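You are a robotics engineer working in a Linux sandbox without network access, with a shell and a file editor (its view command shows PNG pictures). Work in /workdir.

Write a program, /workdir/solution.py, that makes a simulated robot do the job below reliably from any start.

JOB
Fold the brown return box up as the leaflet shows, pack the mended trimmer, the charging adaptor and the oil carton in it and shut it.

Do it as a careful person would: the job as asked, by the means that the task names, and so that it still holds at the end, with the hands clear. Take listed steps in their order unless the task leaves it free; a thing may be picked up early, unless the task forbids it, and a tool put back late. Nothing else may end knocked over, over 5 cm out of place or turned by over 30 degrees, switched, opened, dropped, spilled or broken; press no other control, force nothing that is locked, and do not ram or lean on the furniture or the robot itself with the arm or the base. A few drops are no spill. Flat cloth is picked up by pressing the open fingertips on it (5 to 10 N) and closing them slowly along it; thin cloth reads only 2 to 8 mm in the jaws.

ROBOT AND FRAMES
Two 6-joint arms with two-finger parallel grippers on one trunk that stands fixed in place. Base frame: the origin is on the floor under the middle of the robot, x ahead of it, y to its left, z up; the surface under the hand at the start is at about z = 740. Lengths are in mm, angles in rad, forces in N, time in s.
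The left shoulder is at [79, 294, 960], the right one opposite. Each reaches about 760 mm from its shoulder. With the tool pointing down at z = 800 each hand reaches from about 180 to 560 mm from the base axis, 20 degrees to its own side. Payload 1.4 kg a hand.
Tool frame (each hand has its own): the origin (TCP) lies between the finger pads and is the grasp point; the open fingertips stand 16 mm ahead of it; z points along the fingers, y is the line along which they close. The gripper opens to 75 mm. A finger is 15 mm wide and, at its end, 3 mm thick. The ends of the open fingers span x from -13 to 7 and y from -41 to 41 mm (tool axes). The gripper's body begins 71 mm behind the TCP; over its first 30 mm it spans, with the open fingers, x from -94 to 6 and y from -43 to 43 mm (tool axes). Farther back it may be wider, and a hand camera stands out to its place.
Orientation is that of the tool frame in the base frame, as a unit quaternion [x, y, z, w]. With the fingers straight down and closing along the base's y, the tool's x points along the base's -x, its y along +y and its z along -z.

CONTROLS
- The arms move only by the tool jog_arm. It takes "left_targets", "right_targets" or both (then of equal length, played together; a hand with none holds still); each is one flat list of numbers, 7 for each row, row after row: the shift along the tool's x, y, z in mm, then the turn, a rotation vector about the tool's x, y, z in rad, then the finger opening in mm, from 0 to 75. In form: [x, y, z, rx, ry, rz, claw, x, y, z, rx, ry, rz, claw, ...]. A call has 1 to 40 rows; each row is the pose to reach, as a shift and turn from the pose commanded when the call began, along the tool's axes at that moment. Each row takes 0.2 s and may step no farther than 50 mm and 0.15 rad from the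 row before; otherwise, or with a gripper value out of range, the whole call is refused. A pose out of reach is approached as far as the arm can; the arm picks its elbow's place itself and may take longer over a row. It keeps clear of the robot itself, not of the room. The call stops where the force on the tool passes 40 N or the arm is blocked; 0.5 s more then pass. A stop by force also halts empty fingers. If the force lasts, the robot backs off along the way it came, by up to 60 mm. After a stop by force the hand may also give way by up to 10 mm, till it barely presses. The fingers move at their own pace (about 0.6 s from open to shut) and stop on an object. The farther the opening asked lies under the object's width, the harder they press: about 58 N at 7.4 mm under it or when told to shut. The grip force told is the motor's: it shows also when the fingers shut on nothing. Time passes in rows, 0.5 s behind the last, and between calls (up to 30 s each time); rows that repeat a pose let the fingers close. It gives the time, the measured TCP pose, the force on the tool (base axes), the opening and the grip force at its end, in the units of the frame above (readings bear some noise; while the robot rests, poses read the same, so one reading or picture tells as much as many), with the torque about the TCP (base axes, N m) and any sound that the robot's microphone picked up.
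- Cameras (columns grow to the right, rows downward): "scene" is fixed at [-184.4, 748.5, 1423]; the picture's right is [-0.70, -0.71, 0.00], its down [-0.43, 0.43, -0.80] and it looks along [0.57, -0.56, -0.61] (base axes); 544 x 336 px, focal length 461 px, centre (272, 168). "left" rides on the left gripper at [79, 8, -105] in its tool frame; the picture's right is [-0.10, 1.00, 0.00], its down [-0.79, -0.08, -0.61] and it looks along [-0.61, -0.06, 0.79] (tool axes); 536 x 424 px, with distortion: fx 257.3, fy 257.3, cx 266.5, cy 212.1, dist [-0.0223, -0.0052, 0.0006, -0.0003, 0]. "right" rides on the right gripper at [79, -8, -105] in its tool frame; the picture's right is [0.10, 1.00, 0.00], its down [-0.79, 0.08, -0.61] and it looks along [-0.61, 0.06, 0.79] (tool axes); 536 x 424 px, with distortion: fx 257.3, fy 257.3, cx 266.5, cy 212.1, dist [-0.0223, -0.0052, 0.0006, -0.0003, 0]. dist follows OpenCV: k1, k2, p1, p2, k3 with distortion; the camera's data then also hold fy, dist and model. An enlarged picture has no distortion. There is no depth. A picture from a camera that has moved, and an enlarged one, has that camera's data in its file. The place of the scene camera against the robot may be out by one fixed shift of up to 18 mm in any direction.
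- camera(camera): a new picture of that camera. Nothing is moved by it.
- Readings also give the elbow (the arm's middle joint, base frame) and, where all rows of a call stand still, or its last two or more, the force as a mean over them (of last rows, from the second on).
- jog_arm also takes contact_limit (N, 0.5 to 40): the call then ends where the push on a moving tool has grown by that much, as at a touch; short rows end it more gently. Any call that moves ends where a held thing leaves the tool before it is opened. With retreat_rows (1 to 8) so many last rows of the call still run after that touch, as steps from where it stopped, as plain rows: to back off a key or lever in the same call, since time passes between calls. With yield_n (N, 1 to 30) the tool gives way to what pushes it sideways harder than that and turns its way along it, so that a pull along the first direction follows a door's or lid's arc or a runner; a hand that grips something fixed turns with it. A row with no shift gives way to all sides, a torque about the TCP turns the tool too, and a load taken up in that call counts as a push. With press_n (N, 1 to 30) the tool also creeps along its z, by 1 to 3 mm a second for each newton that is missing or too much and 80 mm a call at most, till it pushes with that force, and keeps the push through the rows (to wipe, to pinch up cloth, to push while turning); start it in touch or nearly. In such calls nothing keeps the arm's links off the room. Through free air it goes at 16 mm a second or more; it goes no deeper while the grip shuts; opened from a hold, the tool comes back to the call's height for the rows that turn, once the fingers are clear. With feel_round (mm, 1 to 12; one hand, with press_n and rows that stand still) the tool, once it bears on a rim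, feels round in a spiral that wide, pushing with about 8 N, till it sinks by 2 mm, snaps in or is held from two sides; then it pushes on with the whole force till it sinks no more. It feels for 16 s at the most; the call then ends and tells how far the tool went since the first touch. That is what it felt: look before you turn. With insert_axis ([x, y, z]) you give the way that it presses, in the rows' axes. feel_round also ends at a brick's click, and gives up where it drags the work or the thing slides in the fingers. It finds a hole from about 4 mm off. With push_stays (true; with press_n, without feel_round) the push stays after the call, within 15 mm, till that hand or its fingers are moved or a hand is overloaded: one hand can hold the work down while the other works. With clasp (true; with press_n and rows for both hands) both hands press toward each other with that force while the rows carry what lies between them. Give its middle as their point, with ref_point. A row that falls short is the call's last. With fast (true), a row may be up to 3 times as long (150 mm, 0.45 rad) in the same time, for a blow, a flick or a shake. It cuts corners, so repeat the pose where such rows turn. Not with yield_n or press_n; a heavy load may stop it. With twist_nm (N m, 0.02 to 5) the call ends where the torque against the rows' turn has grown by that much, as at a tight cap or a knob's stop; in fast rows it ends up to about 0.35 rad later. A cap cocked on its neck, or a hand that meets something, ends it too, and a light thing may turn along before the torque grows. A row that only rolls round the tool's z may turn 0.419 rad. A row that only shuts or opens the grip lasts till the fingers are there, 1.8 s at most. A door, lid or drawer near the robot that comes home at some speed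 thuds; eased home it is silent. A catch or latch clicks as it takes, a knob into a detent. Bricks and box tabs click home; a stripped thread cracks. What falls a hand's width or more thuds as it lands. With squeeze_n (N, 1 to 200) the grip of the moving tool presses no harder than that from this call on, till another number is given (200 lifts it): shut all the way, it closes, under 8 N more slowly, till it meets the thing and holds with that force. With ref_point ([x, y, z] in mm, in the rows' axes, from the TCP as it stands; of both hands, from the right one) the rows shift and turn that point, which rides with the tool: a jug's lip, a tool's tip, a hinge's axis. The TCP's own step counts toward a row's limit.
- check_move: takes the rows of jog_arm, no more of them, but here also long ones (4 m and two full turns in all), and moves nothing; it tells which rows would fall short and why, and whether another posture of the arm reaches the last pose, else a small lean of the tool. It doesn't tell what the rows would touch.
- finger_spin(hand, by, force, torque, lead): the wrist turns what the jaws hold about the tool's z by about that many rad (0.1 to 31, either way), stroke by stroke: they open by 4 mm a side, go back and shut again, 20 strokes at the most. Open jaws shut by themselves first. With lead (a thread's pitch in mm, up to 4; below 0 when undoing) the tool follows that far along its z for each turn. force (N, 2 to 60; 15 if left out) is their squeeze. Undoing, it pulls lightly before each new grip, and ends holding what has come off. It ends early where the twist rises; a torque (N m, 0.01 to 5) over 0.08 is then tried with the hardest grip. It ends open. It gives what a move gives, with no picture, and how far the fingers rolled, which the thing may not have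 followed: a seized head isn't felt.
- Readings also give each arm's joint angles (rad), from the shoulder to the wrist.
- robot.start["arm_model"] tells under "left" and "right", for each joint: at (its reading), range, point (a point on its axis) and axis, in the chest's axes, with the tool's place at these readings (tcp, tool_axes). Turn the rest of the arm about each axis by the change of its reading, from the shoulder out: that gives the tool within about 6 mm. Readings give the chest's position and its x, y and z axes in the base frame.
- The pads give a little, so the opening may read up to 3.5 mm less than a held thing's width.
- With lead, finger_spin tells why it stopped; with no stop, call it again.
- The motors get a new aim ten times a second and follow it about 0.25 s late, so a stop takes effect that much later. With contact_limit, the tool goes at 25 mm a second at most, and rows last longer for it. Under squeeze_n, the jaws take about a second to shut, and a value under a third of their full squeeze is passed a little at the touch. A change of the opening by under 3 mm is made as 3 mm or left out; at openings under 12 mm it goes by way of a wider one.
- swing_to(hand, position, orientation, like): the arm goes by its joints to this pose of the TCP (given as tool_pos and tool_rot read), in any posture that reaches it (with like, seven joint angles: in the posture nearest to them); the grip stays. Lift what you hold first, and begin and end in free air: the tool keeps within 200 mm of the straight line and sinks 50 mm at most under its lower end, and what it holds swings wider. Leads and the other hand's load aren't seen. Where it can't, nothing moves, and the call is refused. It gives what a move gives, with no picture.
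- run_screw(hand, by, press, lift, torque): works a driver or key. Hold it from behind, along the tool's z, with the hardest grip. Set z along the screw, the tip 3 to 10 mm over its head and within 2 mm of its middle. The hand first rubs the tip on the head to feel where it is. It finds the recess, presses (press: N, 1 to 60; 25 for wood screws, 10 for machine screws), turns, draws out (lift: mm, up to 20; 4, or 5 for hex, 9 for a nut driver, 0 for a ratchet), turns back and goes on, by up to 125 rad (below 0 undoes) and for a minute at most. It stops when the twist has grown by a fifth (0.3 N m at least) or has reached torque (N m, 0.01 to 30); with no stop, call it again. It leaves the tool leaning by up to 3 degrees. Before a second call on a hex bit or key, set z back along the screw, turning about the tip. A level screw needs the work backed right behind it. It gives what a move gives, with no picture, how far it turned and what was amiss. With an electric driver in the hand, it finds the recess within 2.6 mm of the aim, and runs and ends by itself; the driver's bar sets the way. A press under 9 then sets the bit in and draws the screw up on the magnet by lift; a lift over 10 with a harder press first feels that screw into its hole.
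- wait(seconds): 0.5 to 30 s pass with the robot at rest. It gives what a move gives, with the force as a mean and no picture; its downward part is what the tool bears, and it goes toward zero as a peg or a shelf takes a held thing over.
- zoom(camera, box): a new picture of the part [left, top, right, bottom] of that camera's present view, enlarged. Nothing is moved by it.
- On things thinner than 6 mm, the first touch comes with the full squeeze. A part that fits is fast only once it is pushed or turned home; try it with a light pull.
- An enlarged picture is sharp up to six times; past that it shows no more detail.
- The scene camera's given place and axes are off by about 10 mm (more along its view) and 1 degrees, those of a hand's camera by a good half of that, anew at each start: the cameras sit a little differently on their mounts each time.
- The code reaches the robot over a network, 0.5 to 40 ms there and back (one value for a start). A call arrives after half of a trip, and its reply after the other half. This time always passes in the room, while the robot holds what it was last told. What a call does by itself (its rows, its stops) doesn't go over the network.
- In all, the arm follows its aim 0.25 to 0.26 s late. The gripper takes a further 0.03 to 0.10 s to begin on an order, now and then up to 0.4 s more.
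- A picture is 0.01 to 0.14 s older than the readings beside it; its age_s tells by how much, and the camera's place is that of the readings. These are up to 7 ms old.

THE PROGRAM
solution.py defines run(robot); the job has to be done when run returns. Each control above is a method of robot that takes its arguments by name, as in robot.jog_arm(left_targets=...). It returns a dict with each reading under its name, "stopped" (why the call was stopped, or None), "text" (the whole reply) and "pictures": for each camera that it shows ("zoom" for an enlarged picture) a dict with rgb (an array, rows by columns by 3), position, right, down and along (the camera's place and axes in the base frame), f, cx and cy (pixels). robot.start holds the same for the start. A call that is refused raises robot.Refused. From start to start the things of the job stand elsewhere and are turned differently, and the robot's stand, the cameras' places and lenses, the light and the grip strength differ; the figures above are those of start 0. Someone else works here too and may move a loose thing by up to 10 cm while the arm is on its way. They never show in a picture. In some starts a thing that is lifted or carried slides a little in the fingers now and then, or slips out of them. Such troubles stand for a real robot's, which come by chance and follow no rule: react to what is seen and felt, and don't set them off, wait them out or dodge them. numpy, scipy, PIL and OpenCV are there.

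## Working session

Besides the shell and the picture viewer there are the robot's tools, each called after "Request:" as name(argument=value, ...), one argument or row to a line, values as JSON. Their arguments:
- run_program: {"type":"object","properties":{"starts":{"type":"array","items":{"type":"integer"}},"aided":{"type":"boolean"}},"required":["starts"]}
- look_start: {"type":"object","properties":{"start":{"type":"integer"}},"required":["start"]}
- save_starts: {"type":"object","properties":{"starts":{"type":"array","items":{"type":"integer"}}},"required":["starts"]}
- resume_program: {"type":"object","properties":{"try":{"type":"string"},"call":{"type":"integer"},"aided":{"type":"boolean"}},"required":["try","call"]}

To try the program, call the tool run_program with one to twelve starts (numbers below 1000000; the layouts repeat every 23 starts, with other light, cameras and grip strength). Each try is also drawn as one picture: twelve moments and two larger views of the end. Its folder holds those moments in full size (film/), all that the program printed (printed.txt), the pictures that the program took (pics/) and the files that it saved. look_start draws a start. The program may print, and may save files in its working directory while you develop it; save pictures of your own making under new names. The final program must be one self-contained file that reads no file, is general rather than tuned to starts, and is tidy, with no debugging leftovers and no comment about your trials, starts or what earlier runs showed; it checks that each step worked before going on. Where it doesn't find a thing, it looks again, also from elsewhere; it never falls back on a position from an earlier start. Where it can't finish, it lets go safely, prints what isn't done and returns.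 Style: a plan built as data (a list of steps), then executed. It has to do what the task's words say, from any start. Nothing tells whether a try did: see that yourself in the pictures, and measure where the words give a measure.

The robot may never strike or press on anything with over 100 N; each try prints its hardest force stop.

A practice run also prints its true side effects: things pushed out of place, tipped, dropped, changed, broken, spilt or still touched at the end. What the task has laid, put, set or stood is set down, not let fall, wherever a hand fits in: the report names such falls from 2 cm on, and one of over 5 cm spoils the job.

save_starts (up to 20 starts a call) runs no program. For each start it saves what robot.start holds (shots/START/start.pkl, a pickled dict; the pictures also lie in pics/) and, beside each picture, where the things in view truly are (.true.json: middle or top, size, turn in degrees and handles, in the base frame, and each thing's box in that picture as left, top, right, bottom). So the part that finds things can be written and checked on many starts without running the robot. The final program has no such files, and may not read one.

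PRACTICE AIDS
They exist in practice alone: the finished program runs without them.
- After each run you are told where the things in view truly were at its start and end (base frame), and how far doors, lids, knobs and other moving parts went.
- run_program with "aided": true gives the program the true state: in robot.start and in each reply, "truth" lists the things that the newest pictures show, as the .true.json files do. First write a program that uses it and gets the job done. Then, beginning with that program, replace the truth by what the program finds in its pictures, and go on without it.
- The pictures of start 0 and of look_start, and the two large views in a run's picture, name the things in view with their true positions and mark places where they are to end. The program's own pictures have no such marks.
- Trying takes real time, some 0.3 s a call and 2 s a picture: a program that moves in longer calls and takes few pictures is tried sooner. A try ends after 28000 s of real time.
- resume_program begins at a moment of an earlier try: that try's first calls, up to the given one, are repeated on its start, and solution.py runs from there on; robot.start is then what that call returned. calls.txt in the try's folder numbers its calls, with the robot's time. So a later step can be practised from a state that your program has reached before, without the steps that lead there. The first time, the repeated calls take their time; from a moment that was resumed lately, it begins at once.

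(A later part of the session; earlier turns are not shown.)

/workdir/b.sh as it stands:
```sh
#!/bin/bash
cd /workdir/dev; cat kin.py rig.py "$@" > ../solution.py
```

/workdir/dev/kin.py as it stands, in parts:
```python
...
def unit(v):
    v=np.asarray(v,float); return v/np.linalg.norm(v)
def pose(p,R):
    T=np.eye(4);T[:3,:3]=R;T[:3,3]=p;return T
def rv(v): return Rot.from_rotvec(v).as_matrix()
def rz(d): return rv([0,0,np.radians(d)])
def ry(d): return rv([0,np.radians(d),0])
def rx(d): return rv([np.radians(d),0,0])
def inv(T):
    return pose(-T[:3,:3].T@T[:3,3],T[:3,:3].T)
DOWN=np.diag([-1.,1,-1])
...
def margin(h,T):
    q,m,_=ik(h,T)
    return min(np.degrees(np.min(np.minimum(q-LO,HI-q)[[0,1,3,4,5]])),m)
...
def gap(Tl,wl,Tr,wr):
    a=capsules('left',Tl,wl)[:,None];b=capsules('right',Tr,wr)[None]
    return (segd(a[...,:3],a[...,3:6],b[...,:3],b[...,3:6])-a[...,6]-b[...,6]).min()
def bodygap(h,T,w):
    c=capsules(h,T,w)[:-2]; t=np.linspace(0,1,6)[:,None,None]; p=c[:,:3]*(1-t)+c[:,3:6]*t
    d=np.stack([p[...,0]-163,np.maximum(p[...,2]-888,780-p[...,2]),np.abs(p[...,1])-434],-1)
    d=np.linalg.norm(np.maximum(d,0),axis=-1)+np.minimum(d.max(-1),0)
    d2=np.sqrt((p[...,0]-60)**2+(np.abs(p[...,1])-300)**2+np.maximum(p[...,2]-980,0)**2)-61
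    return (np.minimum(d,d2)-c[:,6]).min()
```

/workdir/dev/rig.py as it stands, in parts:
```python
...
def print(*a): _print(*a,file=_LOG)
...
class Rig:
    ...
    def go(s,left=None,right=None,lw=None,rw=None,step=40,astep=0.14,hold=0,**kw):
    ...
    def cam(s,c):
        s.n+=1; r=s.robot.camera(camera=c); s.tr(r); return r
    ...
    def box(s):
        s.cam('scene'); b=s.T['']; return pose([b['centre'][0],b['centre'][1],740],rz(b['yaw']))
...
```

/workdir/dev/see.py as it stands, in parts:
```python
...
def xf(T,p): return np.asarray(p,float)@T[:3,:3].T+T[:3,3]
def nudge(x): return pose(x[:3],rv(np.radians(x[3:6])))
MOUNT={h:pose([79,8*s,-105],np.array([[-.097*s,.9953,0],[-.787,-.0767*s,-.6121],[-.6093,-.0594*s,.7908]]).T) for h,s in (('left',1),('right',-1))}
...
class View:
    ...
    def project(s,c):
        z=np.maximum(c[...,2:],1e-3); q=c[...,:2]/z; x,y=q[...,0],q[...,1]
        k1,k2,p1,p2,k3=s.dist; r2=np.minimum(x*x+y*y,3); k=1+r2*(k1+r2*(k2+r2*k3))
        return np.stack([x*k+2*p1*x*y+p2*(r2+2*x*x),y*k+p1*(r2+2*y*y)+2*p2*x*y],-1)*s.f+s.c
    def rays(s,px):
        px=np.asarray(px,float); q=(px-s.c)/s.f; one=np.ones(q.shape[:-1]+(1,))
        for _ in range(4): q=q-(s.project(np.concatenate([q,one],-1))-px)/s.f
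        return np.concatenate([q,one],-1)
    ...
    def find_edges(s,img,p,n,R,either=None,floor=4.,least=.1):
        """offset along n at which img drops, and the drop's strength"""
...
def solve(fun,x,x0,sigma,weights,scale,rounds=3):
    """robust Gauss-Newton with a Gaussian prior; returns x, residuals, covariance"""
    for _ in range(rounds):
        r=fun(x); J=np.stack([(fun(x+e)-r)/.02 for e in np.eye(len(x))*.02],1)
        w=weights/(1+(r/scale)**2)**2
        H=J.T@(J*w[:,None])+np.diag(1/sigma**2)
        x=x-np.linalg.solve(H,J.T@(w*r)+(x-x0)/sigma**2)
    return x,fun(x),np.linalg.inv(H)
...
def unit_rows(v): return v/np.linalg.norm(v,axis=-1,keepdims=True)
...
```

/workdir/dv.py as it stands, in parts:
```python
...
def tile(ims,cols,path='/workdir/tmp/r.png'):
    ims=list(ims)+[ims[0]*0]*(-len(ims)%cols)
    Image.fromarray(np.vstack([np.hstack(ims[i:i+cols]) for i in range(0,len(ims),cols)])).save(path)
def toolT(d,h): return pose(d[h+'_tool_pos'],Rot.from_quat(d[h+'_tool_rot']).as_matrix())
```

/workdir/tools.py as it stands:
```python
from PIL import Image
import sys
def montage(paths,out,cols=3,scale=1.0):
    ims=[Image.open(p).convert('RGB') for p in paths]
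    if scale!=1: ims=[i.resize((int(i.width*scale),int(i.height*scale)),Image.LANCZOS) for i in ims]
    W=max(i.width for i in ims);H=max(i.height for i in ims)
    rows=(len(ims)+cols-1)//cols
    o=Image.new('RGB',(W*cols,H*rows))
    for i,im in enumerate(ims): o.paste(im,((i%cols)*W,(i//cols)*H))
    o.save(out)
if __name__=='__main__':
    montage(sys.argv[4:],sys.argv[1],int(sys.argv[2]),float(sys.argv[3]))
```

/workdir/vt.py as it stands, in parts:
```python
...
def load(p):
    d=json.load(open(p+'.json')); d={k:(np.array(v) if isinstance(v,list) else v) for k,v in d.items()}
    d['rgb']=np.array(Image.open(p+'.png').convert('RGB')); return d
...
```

View /workdir/start0/pics/000_scene.png

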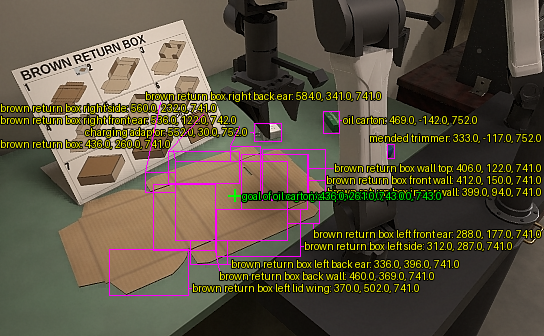

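```bash
cd /workdir; ls runs/012_start4/pics | grep png | tr '\n' ' '; cat shots/4/pics/000_scene.true.json | head -c 5000; python3 tools.py tmp/m.png 3 0.9 $(ls runs/012_start4/pics/*.png | grep -v 000_ | head -9)
```

```text
000_left.png 000_right.png 000_scene.png 003_left.png 004_zoom.png 005_zoom.png 006_zoom.png 008_left.png 009_zoom.png 012_left.png 013_zoom.png 015_right.png 016_zoom.png 017_zoom.png 018_zoom.png 020_right.png 021_zoom.png 023_right.png 024_zoom.png 028_zoom.png 029_zoom.png 031_zoom.png 032_zoom.png 035_zoom.png 036_zoom.png 038_zoom.png 039_zoom.png 041_zoom.png 042_zoom.png {"time_s": 0.0, "things": [{"name": "brown return box", "centre": [388.0, 132.0, 741.0], "size": [203.0, 173.0, 3.0], "yaw": 8.0, "tilt": 0, "foot_top_z": [740.0, 743.0], "box": [184, 193, 307, 232]}, {"name": "mended trimmer", "centre": [464.0, -161.0, 752.0], "size": [127.0, 33.0, 24.0], "yaw": -176.0, "tilt": 0, "foot_top_z": [740.0, 764.0], "box": [316, 234, 391, 266]}, {"name": "brown return box inside", "top": [388.0, 134.0, 743.0], "size": [176.0, 136.0], "yaw": 8.0}, {"name": "charging adaptor", "centre": [319.0, -219.0, 752.0], "size": [68.0, 38.0, 25.0], "yaw": 29.0, "tilt": 0, "foot_top_z": [740.0, 765.0], "box": [268, 265, 312, 302]}, {"name": "oil carton", "centre": [435.0, -299.0, 752.0], "size": [72.0, 28.0, 24.0], "yaw": 94.0, "tilt": 0, "foot_top_z": [740.0, 764.0], "box": [373, 269, 429, 313]}, {"name": "brown return box left side", "centre": [262.0, 113.0, 741.0], "moves": "turns", "axis": [-0.15, 0.99, 0.0], "pivot": [288.0, 117.0, 741.0], "now": 0.0, "shut_open": [90.0, 0.0], "box": [167, 207, 220, 237]}, {"name": "brown return box left front ear", "centre": [279.0, 2.0, 741.0], "handles": [[293.0, -19.0, 741.0]], "moves": "turns", "axis": [-0.99, -0.15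, 0.0], "pivot": [274.0, 31.0, 741.0], "now": -0.0, "shut_open": [90.0, 0.0], "box": [195, 231, 234, 246]}, {"name": "brown return box inner wall", "centre": [413.0, -36.0, 741.0], "handles": [[416.0, -53.0, 741.0]], "moves": "turns", "axis": [-0.99, -0.15, 0.0], "pivot": [409.0, -11.0, 741.0], "now": -0.0, "shut_open": [90.0, 0.0], "box": [238, 220, 341, 251]}, {"name": "brown return box front wall", "centre": [405.0, 21.0, 741.0], "moves": "turns", "axis": [-0.99, -0.15, 0.0], "pivot": [401.0, 46.0, 741.0], "now": -0.0, "shut_open": [90.0, 0.0], "box": [221, 212, 325, 241]}, {"name": "brown return box wall top", "centre": [409.0, -8.0, 741.0], "moves": "turns", "axis": [-0.99, -0.15, 0.0], "pivot": [408.0, -4.0, 741.0], "now": -0.0, "shut_open": [90.0, 0.0], "box": [236, 219, 324, 241]}, {"name": "brown return box left back ear", "centre": [246.0, 224.0, 741.0], "handles": [[253.0, 247.0, 741.0]], "moves": "turns", "axis": [0.99, 0.15, 0.0], "pivot": [250.0, 195.0, 741.0], "now": 0.0, "shut_open": [90.0, 0.0], "box": [161, 201, 181, 210]}, {"name": "brown return box back wall", "centre": [372.0, 243.0, 741.0], "moves": "turns", "axis": [0.99, 0.15, 0.0], "pivot": [375.0, 217.0, 741.0], "now": -0.0, "shut_open": [90.0, 0.0], "box": [174, 188, 263, 207]}, {"name": "brown return box right side", "centre": [514.0, 151.0, 741.0], "moves": "turns", "axis": [0.15, -0.99, 0.0], "pivot": [489.0, 147.0, 741.0], "now": 0.0, "shut_open": [90.0, 0.0], "box": [265, 190, 326, 212]}, {"name": "brown return box right front ear", "centre": [530.0, 39.0, 741.0], "handles": [[529.0, 16.0, 741.0]], "moves": "turns", "axis": [-0.99, -0.15, 0.0], "pivot": [527.0, 68.0, 741.0], "now": -0.0, "shut_open": [90.0, 0.0], "box": [309, 208, 341, 220]}, {"name": "brown return box left lid wing", "centre":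 [240.0, 335.0, 741.0], "handles": [[223.0, 344.0, 741.0]], "moves": "turns", "axis": [-0.15, 0.99, 0.0], "pivot": [260.0, 334.0, 741.0], "now": 0.0, "shut_open": [90.0, 0.0], "box": [148, 185, 174, 201]}, {"name": "brown return box lid", "centre": [356.0, 349.0, 741.0], "moves": "turns", "axis": [0.99, 0.15, 0.0], "pivot": [368.0, 268.0, 741.0], "now": 0.0, "shut_open": [90.0, 0.0], "box": [152, 175, 249, 201]}]}
```

View /workdir/tmp/m.png

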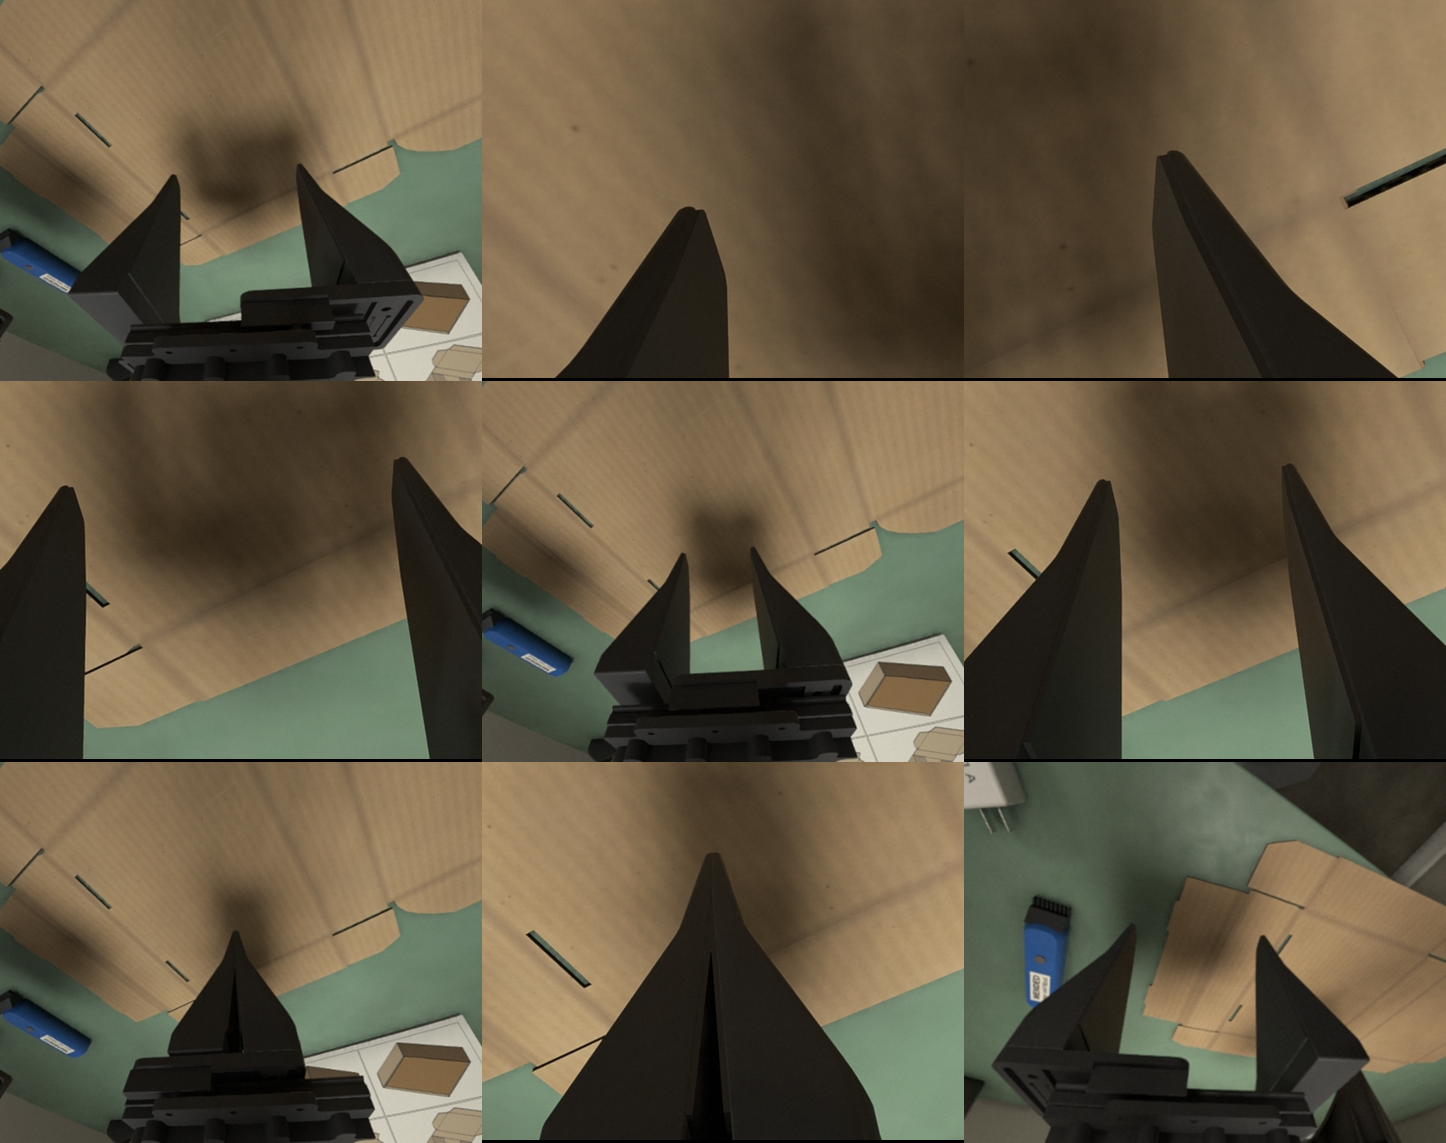

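```bash
cd /workdir; cat > t2.py <<'E'
from dv import *
from scipy.optimize import least_squares
D='runs/012_start4/pics/'
def sil(n):
    p=load(D+n); v=View(p); g=cv2.GaussianBlur(v.rgb[...,0]+v.rgb[...,1],(0,0),1.2)
    return v,g
out=[]
for h,ns in (('left',('004_zoom','005_zoom')),('right',('016_zoom','017_zoom'))):
    ap=[];cont=[]
    for n in ns:
        v,g=sil(n)
        t=np.percentile(g,3)+0.45*(np.percentile(g,60)-np.percentile(g,3))
        m=(g<t).astype(np.uint8); k,l=cv2.connectedComponents(m); b=np.bincount(l[-1][l[-1]>0]).argmax(); m=(l==b).astype(np.uint8)
        out.append(np.where(m[...,None]>0,v.rgb*[1,1,3],v.rgb).clip(0,255).astype(np.uint8))
        c=max(cv2.findContours(m,cv2.RETR_EXTERNAL,cv2.CHAIN_APPROX_NONE)[0],key=len)[:,0].astype(float)
        a=c[c[:,1]<=c[:,1].min()+2].mean(0); a[1]=c[:,1].min()-.5
        ap.append((v,a)); cont.append(c[(c[:,1]<v.h-5)&(c[:,0]>3)&(c[:,0]<v.w-4)])
    base=View(load(D+('003_left' if h=='left' else '015_right')))
    def ray(v,px): return v.rays(px)@(base.told[:3,:3].T@v.told[:3,:3]).T
    R=[ray(v,a[None])[0] for v,a in ap]
    def f(x):
        M=MOUNT[h]@nudge(x); r=[]
        for s,q in zip((-1,1),R):
            c=xf(inv(M),[6.5,s*39,16]); r+=list((c[:2]/c[2]-q[:2]/q[2])*257/.1)
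        return np.r_[r,x[:3]/6,x[3:]/.6]
    x=least_squares(f,np.zeros(6)).x; print(h,x); M=MOUNT[h]@nudge(x)
    for s,(v,a),c in zip((-1,1),ap,cont):
        d=ray(v,c)@M[:3,:3].T; o=M[:3,3]
        outer=(c[:,0]-a[0])*s>0
        P=o+d*((6.5-o[0])/d[:,0])[:,None]; P=P[outer]; P[:,1]=P[:,1]*s-37.5; P=P[np.argsort(-P[:,2])]
        print(' outer y,z',[tuple(np.round(P[np.abs(P[:,2]-z).argmin(),1:],1).tolist()) for z in (16,15,14,12,8,4,0,-4,-8,-12,-16,-20)])
        P=o+d*((s*37.5-o[1])/d[:,1])[:,None]; P=P[~outer]; P=P[np.argsort(c[~outer,1])]
        print(' inner x,z',[tuple(np.round(p[[0,2]],1).tolist()) for p in P[::max(len(P)//14,1)]])
tile(out,2)
E
python3 t2.py
```

```text
left [ 1.48 -2.89 -0.36  0.08  0.03  0.13]
 outer y,z [(1.8, 15.9), (2.4, 15.1), (2.6, 14.0), (3.0, 12.0), (3.6, 8.0), (4.3, 4.0), (5.0, -0.0), (5.7, -3.9), (6.4, -8.0), (7.3, -11.9), (7.7, -12.9), (7.7, -12.9)]
 inner x,z [(8.7, 12.4), (6.8, 14.7), (3.9, 16.6), (2.0, 16.8), (0.2, 16.6), (-1.8, 16.8), (-3.6, 16.6), (-5.1, 15.9), (-6.3, 14.9), (-7.3, 13.7), (-8.5, 12.7), (-9.5, 11.5), (-10.4, 10.2), (-11.7, 9.2), (-12.6, 8.0)]
 outer y,z [(1.5, 15.9), (2.3, 15.0), (2.4, 14.0), (2.8, 12.0), (3.5, 8.0), (4.2, 4.0), (4.9, -0.0), (5.6, -4.0), (6.3, -8.0), (7.3, -12.1), (8.9, -15.9), (10.6, -20.0)]
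 inner x,z [(8.9, 12.1), (4.9, 17.6), (2.4, 18.0), (0.2, 17.9), (-2.1, 17.9), (-4.4, 17.8), (-6.4, 17.3), (-7.8, 15.8), (-9.2, 14.4), (-10.6, 12.9), (-11.9, 11.4), (-12.9, 9.5), (-14.3, 8.1), (-15.6, 6.7), (-16.9, 5.3)]
right [ 0.29 -3.48 15.43  0.05 -0.   -0.09]
 outer y,z [(1.5, 15.9), (2.2, 14.9), (2.3, 14.0), (2.6, 12.1), (3.3, 8.0), (4.0, 4.0), (4.6, 0.0), (5.3, -4.0), (6.0, -8.0), (7.3, -11.9), (8.2, -14.1), (8.2, -14.1)]
 inner x,z [(9.5, 11.1), (5.9, 16.1), (3.3, 17.6), (1.4, 17.3), (-0.6, 17.0), (-2.6, 16.8), (-4.4, 16.1), (-5.7, 14.9), (-6.8, 13.2), (-8.1, 12.0), (-9.2, 10.4), (-10.5, 9.1), (-11.5, 7.6), (-12.6, 6.0), (-13.9, 4.8)]
 outer y,z [(10.8, 15.9), (9.1, 15.0), (9.5, 14.0), (8.2, 12.0), (5.4, 8.0), (2.7, 4.0), (-1.9, -0.0), (-1.3, -4.0), (-0.6, -8.0), (0.6, -11.4), (0.6, -11.4), (0.6, -11.4)]
 inner x,z [(-3.5, 30.9), (-4.7, 32.1), (-0.6, 24.4), (-0.1, 21.6), (0.4, 19.1), (0.9, 16.6), (1.4, 14.2), (-15.0, 34.8), (2.4, 9.4), (-17.7, 34.4), (-19.1, 33.3), (-20.8, 31.6), (-22.4, 29.6), (-24.1, 27.9), (-25.6, 25.9)]
```

View /workdir/tmp/r.png

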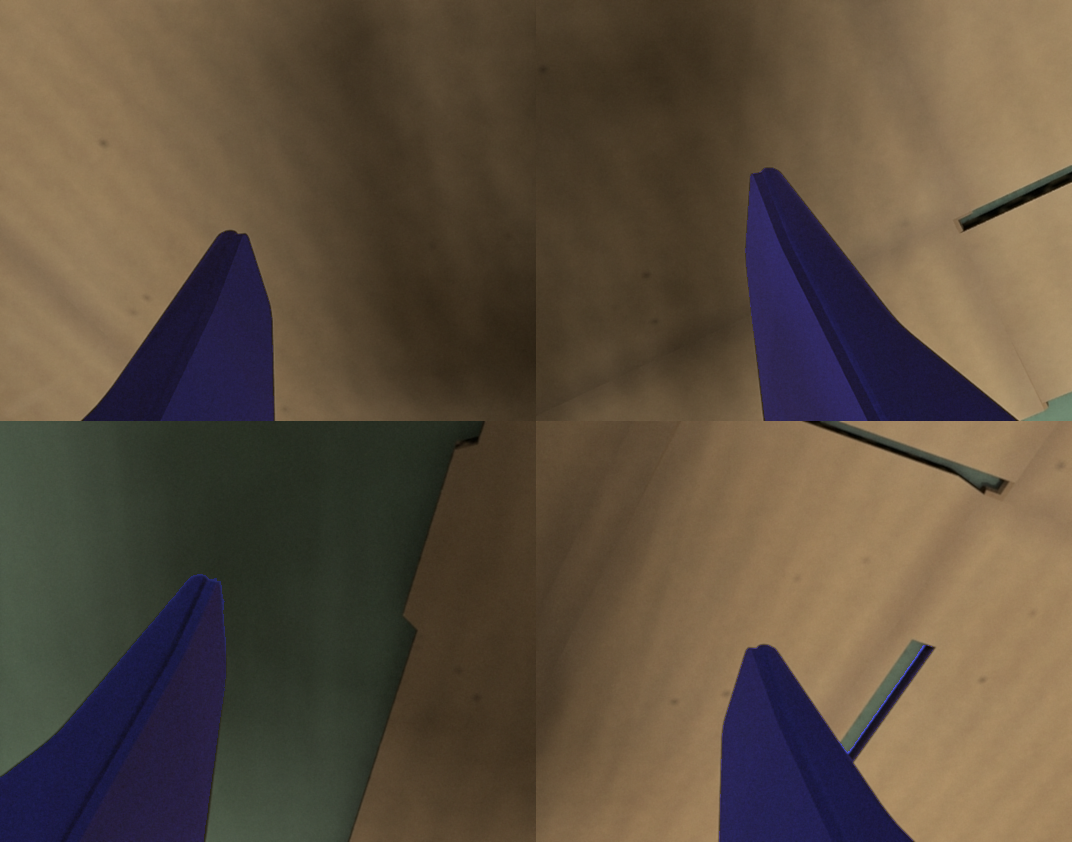

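```bash
cd /workdir; cat >> dev/see.py <<'E'
TIP_LINES=[((6.5,2.3,14.5),(6.5,6.2,-8),9),((6.5,7.4,-12.5),(6.5,13.2,-26),4),((6.5,.3,15.9),(6.5,1.9,15.9),3),((4.5,-.3,16.3),(-3.5,-.3,16.3),4),((-6,-.3,14.6),(-16,-.3,3),5)]
def tip_samples(w):
    X,D,S=[],[],[]
    for s in (-1,1):
        for a,b,n in TIP_LINES:
            a,b=[np.array(p)*[1,s,1]+[0,s*w/2,0] for p in (a,b)]
            X+=list(a+(b-a)*np.linspace(0,1,n)[:,None]); D+=[unit(b-a)]*n; S+=[s]*n
    return np.array(X),np.array(D),np.array(S)
def fit_mount(view,M,w):
    """the camera's pose in the tool frame from the outline of the open fingertips"""
    X,D,S=tip_samples(w); light=cv2.GaussianBlur(view.lum,(0,0),.6)
    def outline(M):
        Mi=inv(M); p=view.project(xf(Mi,X)); t=unit_rows(view.project(xf(Mi,X+D))-p); n=np.c_[t[:,1],-t[:,0]]
        core=view.project(xf(Mi,np.c_[S*0+2,S*(w/2+3),S*0-8]))
        return p,n*np.sign(((p-core)*n).sum(1))[:,None]
    L=np.log(cv2.GaussianBlur(view.lum,(0,0),1.)+8); gx,gy=cv2.Sobel(L,-1,1,0)/8,cv2.Sobel(L,-1,0,1)/8
    p,n=outline(M); d=np.arange(-45,46); found=[]
    for s in (-1,1):
        q=np.round(p[S==s]).astype(int); iy,ix=q[:,1,None,None]+d[:,None],q[:,0,None,None]+d
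        found.append(np.clip(gx[iy,ix]*n[S==s,0,None,None]+gy[iy,ix]*n[S==s,1,None,None],-.08,.08).mean(0))
    reach=np.ones((13,31),np.uint8); a,b=found
    i=np.unravel_index((a+cv2.dilate(b.astype(np.float32),reach)).argmax(),a.shape)
    j=np.unravel_index((b-9*((np.abs(d-d[i[0]])[:,None]>6)|(np.abs(d-d[i[1]])>15))).argmax(),b.shape)
    q=p+np.where(S[:,None]<0,[d[i[1]],d[i[0]]],[d[j[1]],d[j[0]]]); x0=np.zeros(6); x=x0; sigma=np.array([6,6,6,.4,.4,.8]); wt=np.ones(len(p))
    def fun(x): return ((view.project(xf(inv(M@nudge(x)),X))-q)*n).sum(1)
    x,r,_=solve(fun,x,x0,sigma,wt*4,100)
    for R in (3,2,1.5):
        p,n=outline(M@nudge(x)); off,sc=view.find_edges(light,p,-n,R); q=p-n*off[:,None]
        x,r,_=solve(fun,x,x0,sigma,(sc>0)*6.,R*.5)
    good=(sc>0)&(np.abs(r)<.8)
    return M@nudge(x),min(good[S<0].mean(),good[S>0].mean()),x
E
cat > t3.py <<'E'
from dv import *
ims=[]
for s in range(23):
    d=pickle.load(open(f'shots/{s}/start.pkl','rb')); o=[]
    for h in ('left','right'):
        v=View(d['pictures'][h]); M,q,x=fit_mount(v,MOUNT[h],75)
        told=inv(MOUNT[h])@inv(toolT(d,h))@v.told
        o+=[round(q,2),x,told[:3,3]]
        p=v.project(xf(inv(M),tip_samples(75)[0])); im=np.clip(v.rgb*1.8,0,255).astype(np.uint8)[140:270,150:390]; im=cv2.resize(im,None,fx=1.5,fy=1.5)
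        for a in p: cv2.circle(im,tuple(np.round((a-[150,140]+.5)*1.5-.5).astype(int)),0,(255,0,0),-1)
        if s<12: ims.append(im)
    print(s,*o)
for h,n in (('left','003_left'),('right','015_right')): print(fit_mount(View(load('runs/012_start4/pics/'+n)),MOUNT[h],75)[1:])
tile(ims,4)
E
python3 t3.py
```

```text
0 1.0 [-2.91 -0.51 -1.11  0.19  0.04 -0.53] [0.45 0.43 0.34] 1.0 [-3.44 -0.75 -4.58  0.39 -0.08  0.26] [-0.05  0.17 -0.36]
1 1.0 [ 6.19 -0.53  3.39  0.37  0.01 -0.89] [-1.38  0.4   0.38] 1.0 [ 9.52 -3.58  5.07 -0.17 -0.   -0.18] [ 0.28 -0.6  -0.91]
2 1.0 [-5.34 -1.23  5.35  0.05 -0.22 -0.13] [ 0.45 -0.68 -0.52] 1.0 [ 2.29 -2.63  0.34  0.46  0.08  0.13] [ 0.65  0.45 -0.05]
3 1.0 [-2.61 -1.82 -0.15  0.58 -0.06 -0.74] [-0.99  0.1   0.36] 0.88 [ 0.85 -4.91  6.35  0.48 -0.04  0.53] [ 0.18 -0.41 -0.69]
4 1.0 [ 1.19 -2.83  0.03  0.2   0.14  0.12] [ 0.28 -0.51 -0.53] 0.96 [ 2.57 -2.44  4.38  0.09  0.46 -0.36] [ 0.67  0.37 -0.38]
5 1.0 [-1.54  1.08  8.68  0.22  0.18  0.76] [0.63 0.67 0.8 ] 0.8 [-3.87  1.83 -8.07  0.12  0.07 -0.71] [ 0.19  0.7  -0.7 ]
6 1.0 [-1.21  1.59 -4.64  0.47 -0.07  0.51] [ 0.04 -0.78 -0.69] 1.0 [ 3.06 -2.14 -7.75  0.15 -0.11 -0.03] [ 1.05  0.44 -0.01]
7 0.92 [-0.1  -0.36  6.83  0.11  0.12 -0.93] [-0.56 -1.01 -0.46] 0.04 [-6.17  3.54 -3.93 -0.09  0.17 -0.19] [ 0.93  0.18 -0.74]
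8 1.0 [-5.23 -0.08  7.28  0.51 -0.17 -0.13] [-0.45 -1.26 -0.45] 0.96 [-7.88 -1.12  3.31  0.46 -0.13 -0.05] [ 0.92  0.17 -0.31]
9 1.0 [-1.58  3.89  2.15 -0.27  0.09  0.22] [-0.7   0.84  0.71] 0.4 [ 0.61 -5.15 -5.91  0.42  0.4  -0.82] [-0.4   0.12 -0.81]
10 1.0 [-3.26 -1.79  5.47 -0.03  0.38  0.13] [1.02 0.09 0.36] 1.0 [-6.66  1.1  10.81  0.17 -0.15  0.4 ] [-0.19  1.02 -0.24]
11 0.96 [-6.05 -2.99  2.49  0.45  0.03 -0.29] [-0.13  0.65  0.39] 0.08 [ 7.3  -3.3   6.24  0.1   0.14 -0.05] [-0.32  0.52 -0.35]
12 1.0 [ 5.1  -0.    0.57  0.53  0.13  0.07] [-1.4   0.43  0.34] 0.16 [-2.94 -0.28 14.42  0.11  0.37  0.68] [-0.06 -0.7  -0.78]
13 0.92 [-4.27 -5.74  5.26  0.11  0.18 -0.09] [ 0.56 -0.49 -0.44] 0.04 [ 5.06  0.06 10.11  0.42  0.52  0.1 ] [ 0.12  0.58 -0.19]
14 1.0 [-7.73 -5.91 -6.06  0.48  0.03 -0.08] [-0.69  0.92  0.65] 0.04 [  0.96  -4.5  -14.51  -0.25   0.2   -1.15] [-0.52  0.22 -0.44]
15 1.0 [ -2.32  -4.59 -10.93   0.36  -0.05   0.03] [0.79 0.52 0.39] 0.88 [5.79 0.9  5.76 0.3  0.09 0.23] [-0.6   0.4  -0.44]
16 1.0 [-1.31 -4.91 14.66 -0.08 -0.03 -0.74] [-1.41 -0.05  0.21] 0.24 [ 2.38 -0.21  6.63  0.31  0.44  1.39] [ 0.05 -0.34 -0.88]
17 1.0 [-2.04 -4.57 -2.23  0.91  0.16  0.16] [0.7  0.21 0.52] 0.92 [  1.12   1.8  -11.26   0.31   0.07   0.18] [-0.04  0.58 -0.3 ]
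18 1.0 [ 1.75 -0.23  2.9  -0.17 -0.02  0.27] [ 0.89 -0.24 -0.2 ] 0.96 [-0.59 -5.72  5.18  0.22 -0.1  -0.31] [ 0.45  0.86 -0.53]
19 1.0 [ 1.45 -2.75  4.63  0.25 -0.05 -0.  ] [ 0.07 -0.04  0.46] 1.0 [-1.17 -5.76  3.43  0.65 -0.11 -0.7 ] [-0.39 -0.18 -0.46]
20 1.0 [ 0.9  -2.38 -4.96  0.23  0.19  0.37] [ 1.1  -0.48 -0.26] 0.04 [-13.01  -6.03  -4.54  -0.02   0.16  -0.91] [-0.15  0.64  0.01]
21 1.0 [-0.02 -4.42 -0.83  0.21 -0.15 -0.46] [-1.82  0.01  0.28] 1.0 [-0.84 -2.19 -4.29  0.37 -0.06 -0.4 ] [ 0.07 -0.54 -1.24]
22 0.96 [ 1.09 -6.    5.68  0.59  0.19 -0.12] [-1.27 -0.81 -0.31] 0.88 [-5.96 -2.13  8.79  0.09 -0.22 -0.33] [ 0.7  -0.22 -0.58]
(np.float64(1.0), array([ 1.19, -2.86,  0.03,  0.16,  0.15,  0.15]))
(np.float64(1.0), array([ 2.99, -2.19,  4.46,  0.25,  0.3 , -0.27]))
```

View /workdir/tmp/r.png

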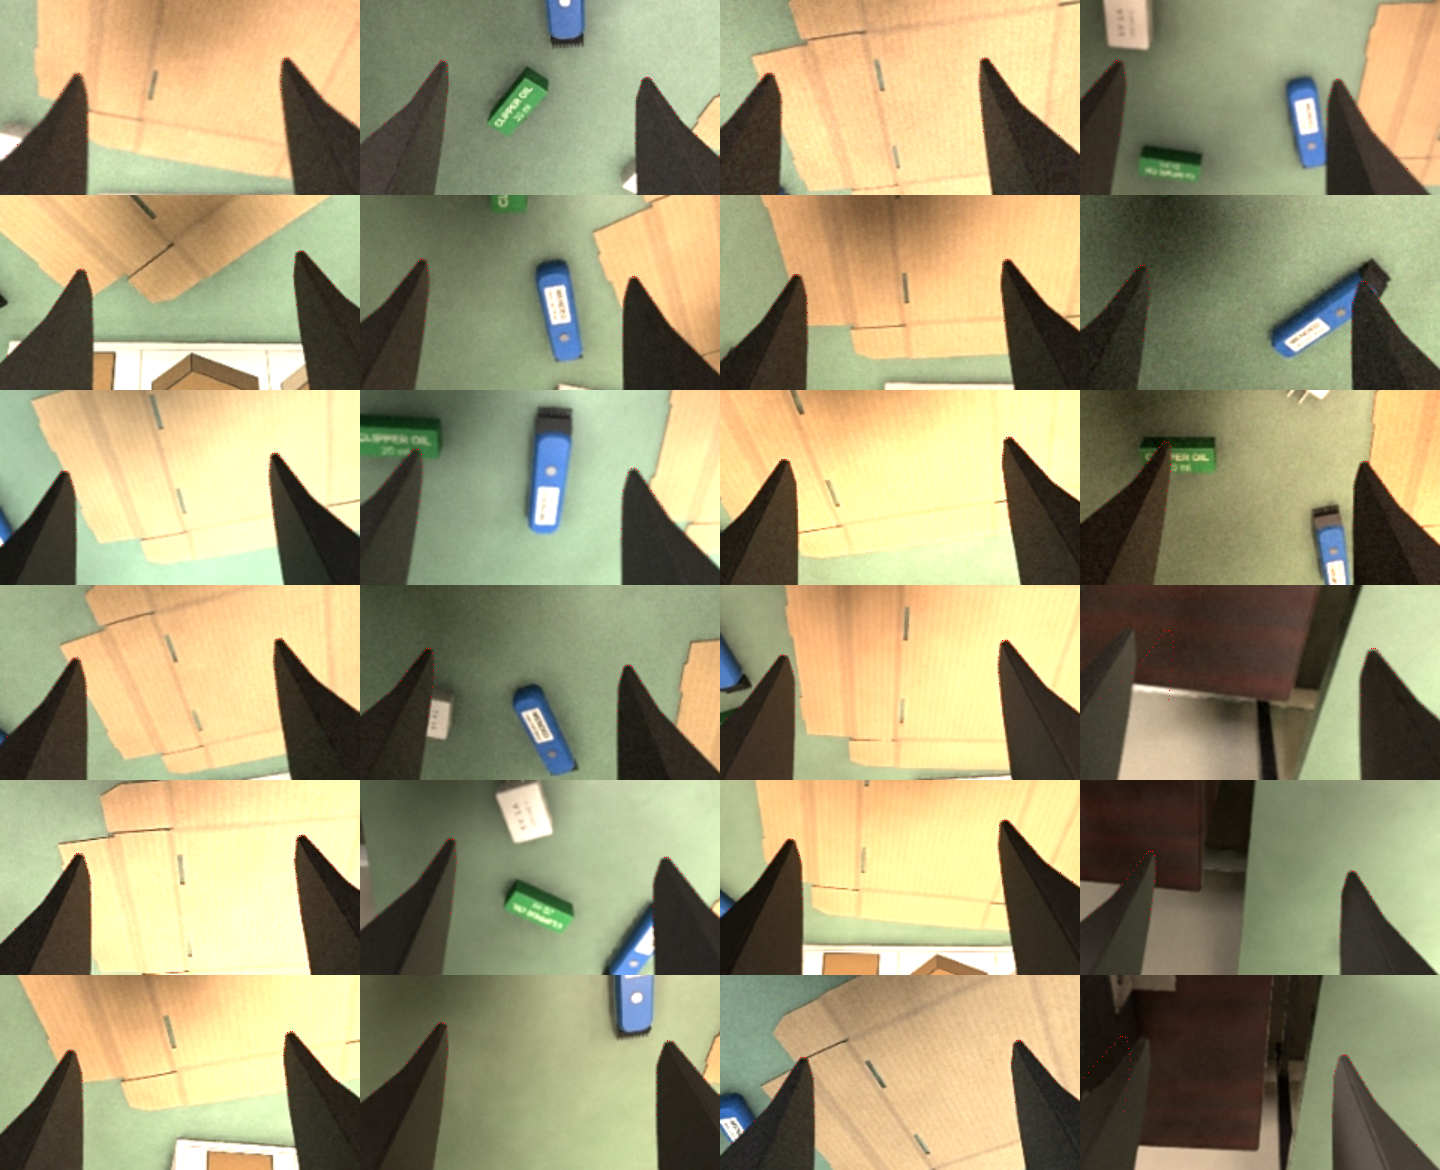

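```bash
cd /workdir; cat > dev/e7.py <<'E'
import pickle
def run(robot):
    g=Rig(robot); g.quiet=True; B=g.box(); rng=np.random.default_rng(1); rec=[]
    home={'left':pose([280,380,950],DOWN),'right':pose([280,-300,950],DOWN)}
    for h in ('left','right'):
        o='right' if h=='left' else 'left'; s=1 if h=='left' else -1
        g.go(**{o:home[o]})
        n=0
        while n<22:
            p=P(B,rng.uniform(-130,110),rng.uniform(-150,130 if h=='left' else 40),rng.uniform(45,130))
            R=rx(-s*rng.uniform(-5,40))@ry(rng.uniform(-35,10))@rz(s*rng.uniform(-100,40))@DOWN
            if n<2: R=rz(-s*20)@DOWN; p=P(B,-30+60*n,-40,100)
            T=pose(p,R)
            if margin(h,T)<8 or bodygap(h,T,75)<20: continue
            a=[T if h=='left' else home[o],75,T if h=='right' else home[o],75]
            if gap(*a)<30: continue
            try: g.go(**{h:T},hold=2)
            except RuntimeError as e: print(e); continue
            r=g.cam(h); rec.append((h,g.cmd[h],r)); n+=1
            if n%4==0:
                for k in (1,-1):
                    try:
                        g.go(**{h:[T@pose([8*k,8*k,0],rv([.07*k,.07*k,.07*k])),T]},hold=2)
                        r=g.cam(h); rec.append((h,g.cmd[h],r))
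                    except RuntimeError as e: print(e)
    pickle.dump(rec,open('rec.pkl','wb'))
E
./b.sh e7.py
```

```text
(no output)
```

Request:
run_program(
  starts=[3,9],
  aided=true,
)

```text
start 3: the simulator could not run this start; take another

start 9: the simulator could not run this start; take another
```

```bash
cd /workdir; ls -la runs | tail -5; for d in $(ls -d runs/* | tail -2); do echo $d; ls -la $d | head -20; done; python3 -c "import ast;ast.parse(open('solution.py').read())"; df -h . | tail -1; free -m
```

```text
drwxr-xr-x  4 agent agent 4096 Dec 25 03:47 010_start1
drwxr-xr-x  4 agent agent 4096 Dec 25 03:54 011_start1
drwxr-xr-x  4 agent agent 4096 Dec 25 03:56 012_start4
drwxr-xr-x  4 agent agent 4096 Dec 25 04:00 013_start3
drwxr-xr-x  4 agent agent 4096 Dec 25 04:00 013_start9
runs/013_start3
total 32
drwxr-xr-x  4 agent agent 4096 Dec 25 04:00 .
drwxr-xr-x 14 agent agent 4096 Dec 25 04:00 ..
drwxr-xr-x  2 agent agent 4096 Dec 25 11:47 .link
-rw-r--r--  1 agent agent 1492 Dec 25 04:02 log.txt
drwxr-xr-x  2 agent agent 4096 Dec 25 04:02 pics
-rw-r--r--  1 agent agent    0 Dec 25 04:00 printed.txt
-rw-r--r--  1 agent agent 8864 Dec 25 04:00 solution.py
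runs/013_start9
total 32
drwxr-xr-x  4 agent agent 4096 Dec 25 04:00 .
drwxr-xr-x 14 agent agent 4096 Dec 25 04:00 ..
drwxr-xr-x  2 agent agent 4096 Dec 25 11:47 .link
-rw-r--r--  1 agent agent 1481 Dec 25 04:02 log.txt
drwxr-xr-x  2 agent agent 4096 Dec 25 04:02 pics
-rw-r--r--  1 agent agent    0 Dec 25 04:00 printed.txt
-rw-r--r--  1 agent agent 8864 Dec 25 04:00 solution.py
/dev/vda        252G  1.5G   80G   2% /
               total        used        free      shared  buff/cache   available
Mem:            3984         249        3806          13         101        3735
Swap:              0           0           0
```

```bash
cd /workdir; cat runs/013_start3/log.txt | cut -c1-200; ls runs/013_start3/pics | wc -l;  cat runs/013_start9/log.txt | cut -c1-200 | tail -5; ps aux | head -30
```

```text
1   box ([354.0, 88.0, 741.0], -1.0, 0) {}
4   box ([354.0, 88.0, 741.0], -1.0, 0) {}
6   box ([354.0, 88.0, 741.0], -1.0, 0) {}
8   box ([354.0, 88.0, 741.0], -1.0, 0) {}
10   box ([354.0, 88.0, 741.0], -1.0, 0) {}
12   box ([354.0, 88.0, 741.0], -1.0, 0) {}
14   box ([354.0, 88.0, 741.0], -1.0, 0) {}
16   box ([354.0, 88.0, 741.0], -1.0, 0) {}
18   box ([354.0, 88.0, 741.0], -1.0, 0) {}
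20   box ([354.0, 88.0, 741.0], -1.0, 0) {}
22   box ([354.0, 88.0, 741.0], -1.0, 0) {}
24   box ([354.0, 88.0, 741.0], -1.0, 0) {}
26   box ([354.0, 88.0, 741.0], -1.0, 0) {}
28   box ([354.0, 88.0, 741.0], -1.0, 0) {}
30   box ([354.0, 88.0, 741.0], -1.0, 0) {}
32   box ([354.0, 88.0, 741.0], -1.0, 0) {}
34   box ([354.0, 88.0, 741.0], -1.0, 0) {}
36   box ([354.0, 88.0, 741.0], -1.0, 0) {}
38   box ([354.0, 88.0, 741.0], -1.0, 0) {}
40   box ([354.0, 88.0, 741.0], -1.0, 0) {}
42   box ([354.0, 88.0, 741.0], -1.0, 0) {}
44   box ([354.0, 88.0, 741.0], -1.0, 0) {}
46   box ([354.0, 88.0, 741.0], -1.0, 0) {}
48   box ([354.0, 88.0, 741.0], -1.0, 0) {}
50   box ([354.0, 88.0, 741.0], -1.0, 0) {}
52   box ([354.0, 88.0, 741.0], -1.0, 0) {}
54   box ([354.0, 88.0, 741.0], -1.0, 0) {}
56   box ([354.0, 88.0, 741.0], -1.0, 0) {}
58   box ([354.0, 88.0, 741.0], -1.0, 0) {}
60   box ([354.0, 88.0, 741.0], -1.0, 0) {}
62   box ([354.0, 88.0, 741.0], -1.0, 0) {}
64   box ([354.0, 88.0, 741.0], -1.0, 0) {}
66   box ([354.0, 88.0, 741.0], -1.0, 0) {}
69   box ([354.0, 88.0, 741.0], -1.0, 0) {}
74
58   box ([387.0, 118.0, 741.0], -7.0, 0) {}
60   box ([387.0, 118.0, 741.0], -7.0, 0) {}
62   box ([387.0, 118.0, 741.0], -7.0, 0) {}
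64   box ([387.0, 118.0, 741.0], -7.0, 0) {}
66   box ([387.0, 118.0, 741.0], -7.0, 0) {}
USER       PID %CPU %MEM    VSZ   RSS TTY      STAT START   TIME COMMAND
root         1  0.1  0.3  65152 12940 ?        S<Ll 03:24   0:59 /process_api --firecracker-init --addr 0.0.0.0:2024 --max-ws-buffer-size 32768 --block-local-connections --log-vsock-port 5002 --control-vsock-port 5001 --listen-vsock-port 2024 --tcp-readiness-only --auth-required
root         2  0.0  0.0      0     0 ?        S    03:24   0:00 [kthreadd]
root         3  0.0  0.0      0     0 ?        S    03:24   0:00 [pool_workqueue_release]
root         4  0.0  0.0      0     0 ?        I<   03:24   0:00 [kworker/R-rcu_gp]
root         5  0.0  0.0      0     0 ?        I<   03:24   0:00 [kworker/R-sync_wq]
root         6  0.0  0.0      0     0 ?        I<   03:24   0:00 [kworker/R-kvfree_rcu_reclaim]
root         7  0.0  0.0      0     0 ?        I<   03:24   0:00 [kworker/R-slub_flushwq]
root         8  0.0  0.0      0     0 ?        I<   03:24   0:00 [kworker/R-netns]
root        10  0.0  0.0      0     0 ?        I<   03:24   0:00 [kworker/0:0H-kblockd]
root        13  0.0  0.0      0     0 ?        I<   03:24   0:00 [kworker/R-mm_percpu_wq]
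root        14  0.0  0.0      0     0 ?        S    03:24   0:00 [ksoftirqd/0]
root        15  0.0  0.0      0     0 ?        I    03:24   0:00 [rcu_preempt]
root        16  0.0  0.0      0     0 ?        S    03:24   0:00 [rcu_exp_par_gp_kthread_worker/0]
root        17  0.0  0.0      0     0 ?        S    03:24   0:00 [rcu_exp_gp_kthread_worker]
root        18  0.0  0.0      0     0 ?        S    03:24   0:00 [migration/0]
root        19  0.0  0.0      0     0 ?        I<   03:24   0:00 [kworker/R-vmap_drain]
root        20  0.0  0.0      0     0 ?        I<   03:24   0:00 [kworker/R-vmap_drain_helpers]
root        21  0.0  0.0      0     0 ?        S    03:24   0:00 [cpuhp/0]
root        22  0.0  0.0      0     0 ?        S    03:24   0:00 [cpuhp/1]
root        23  0.0  0.0      0     0 ?        S    03:24   0:00 [migration/1]
root        24  0.0  0.0      0     0 ?        S    03:24   0:00 [ksoftirqd/1]
root        26  0.0  0.0      0     0 ?        I<   03:24   0:00 [kworker/1:0H-kblockd]
root        27  0.0  0.0      0     0 ?        S    03:24   0:00 [kdevtmpfs]
root        28  0.0  0.0      0     0 ?        I<   03:24   0:00 [kworker/R-inet_frag_wq]
root        29  0.0  0.0      0     0 ?        I    03:24   0:00 [rcu_tasks_kthread]
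root        30  0.0  0.0      0     0 ?        I    03:24   0:00 [rcu_tasks_rude_kthread]
root        31  0.0  0.0      0     0 ?        I<   03:24   0:00 [kworker/R-cgroup_pidlist_destroy]
root        32  0.0  0.0      0     0 ?        S    03:24   0:00 [kauditd]
root        33  0.0  0.0      0     0 ?        S<   03:24   0:00 [pr/ttyS0]
```

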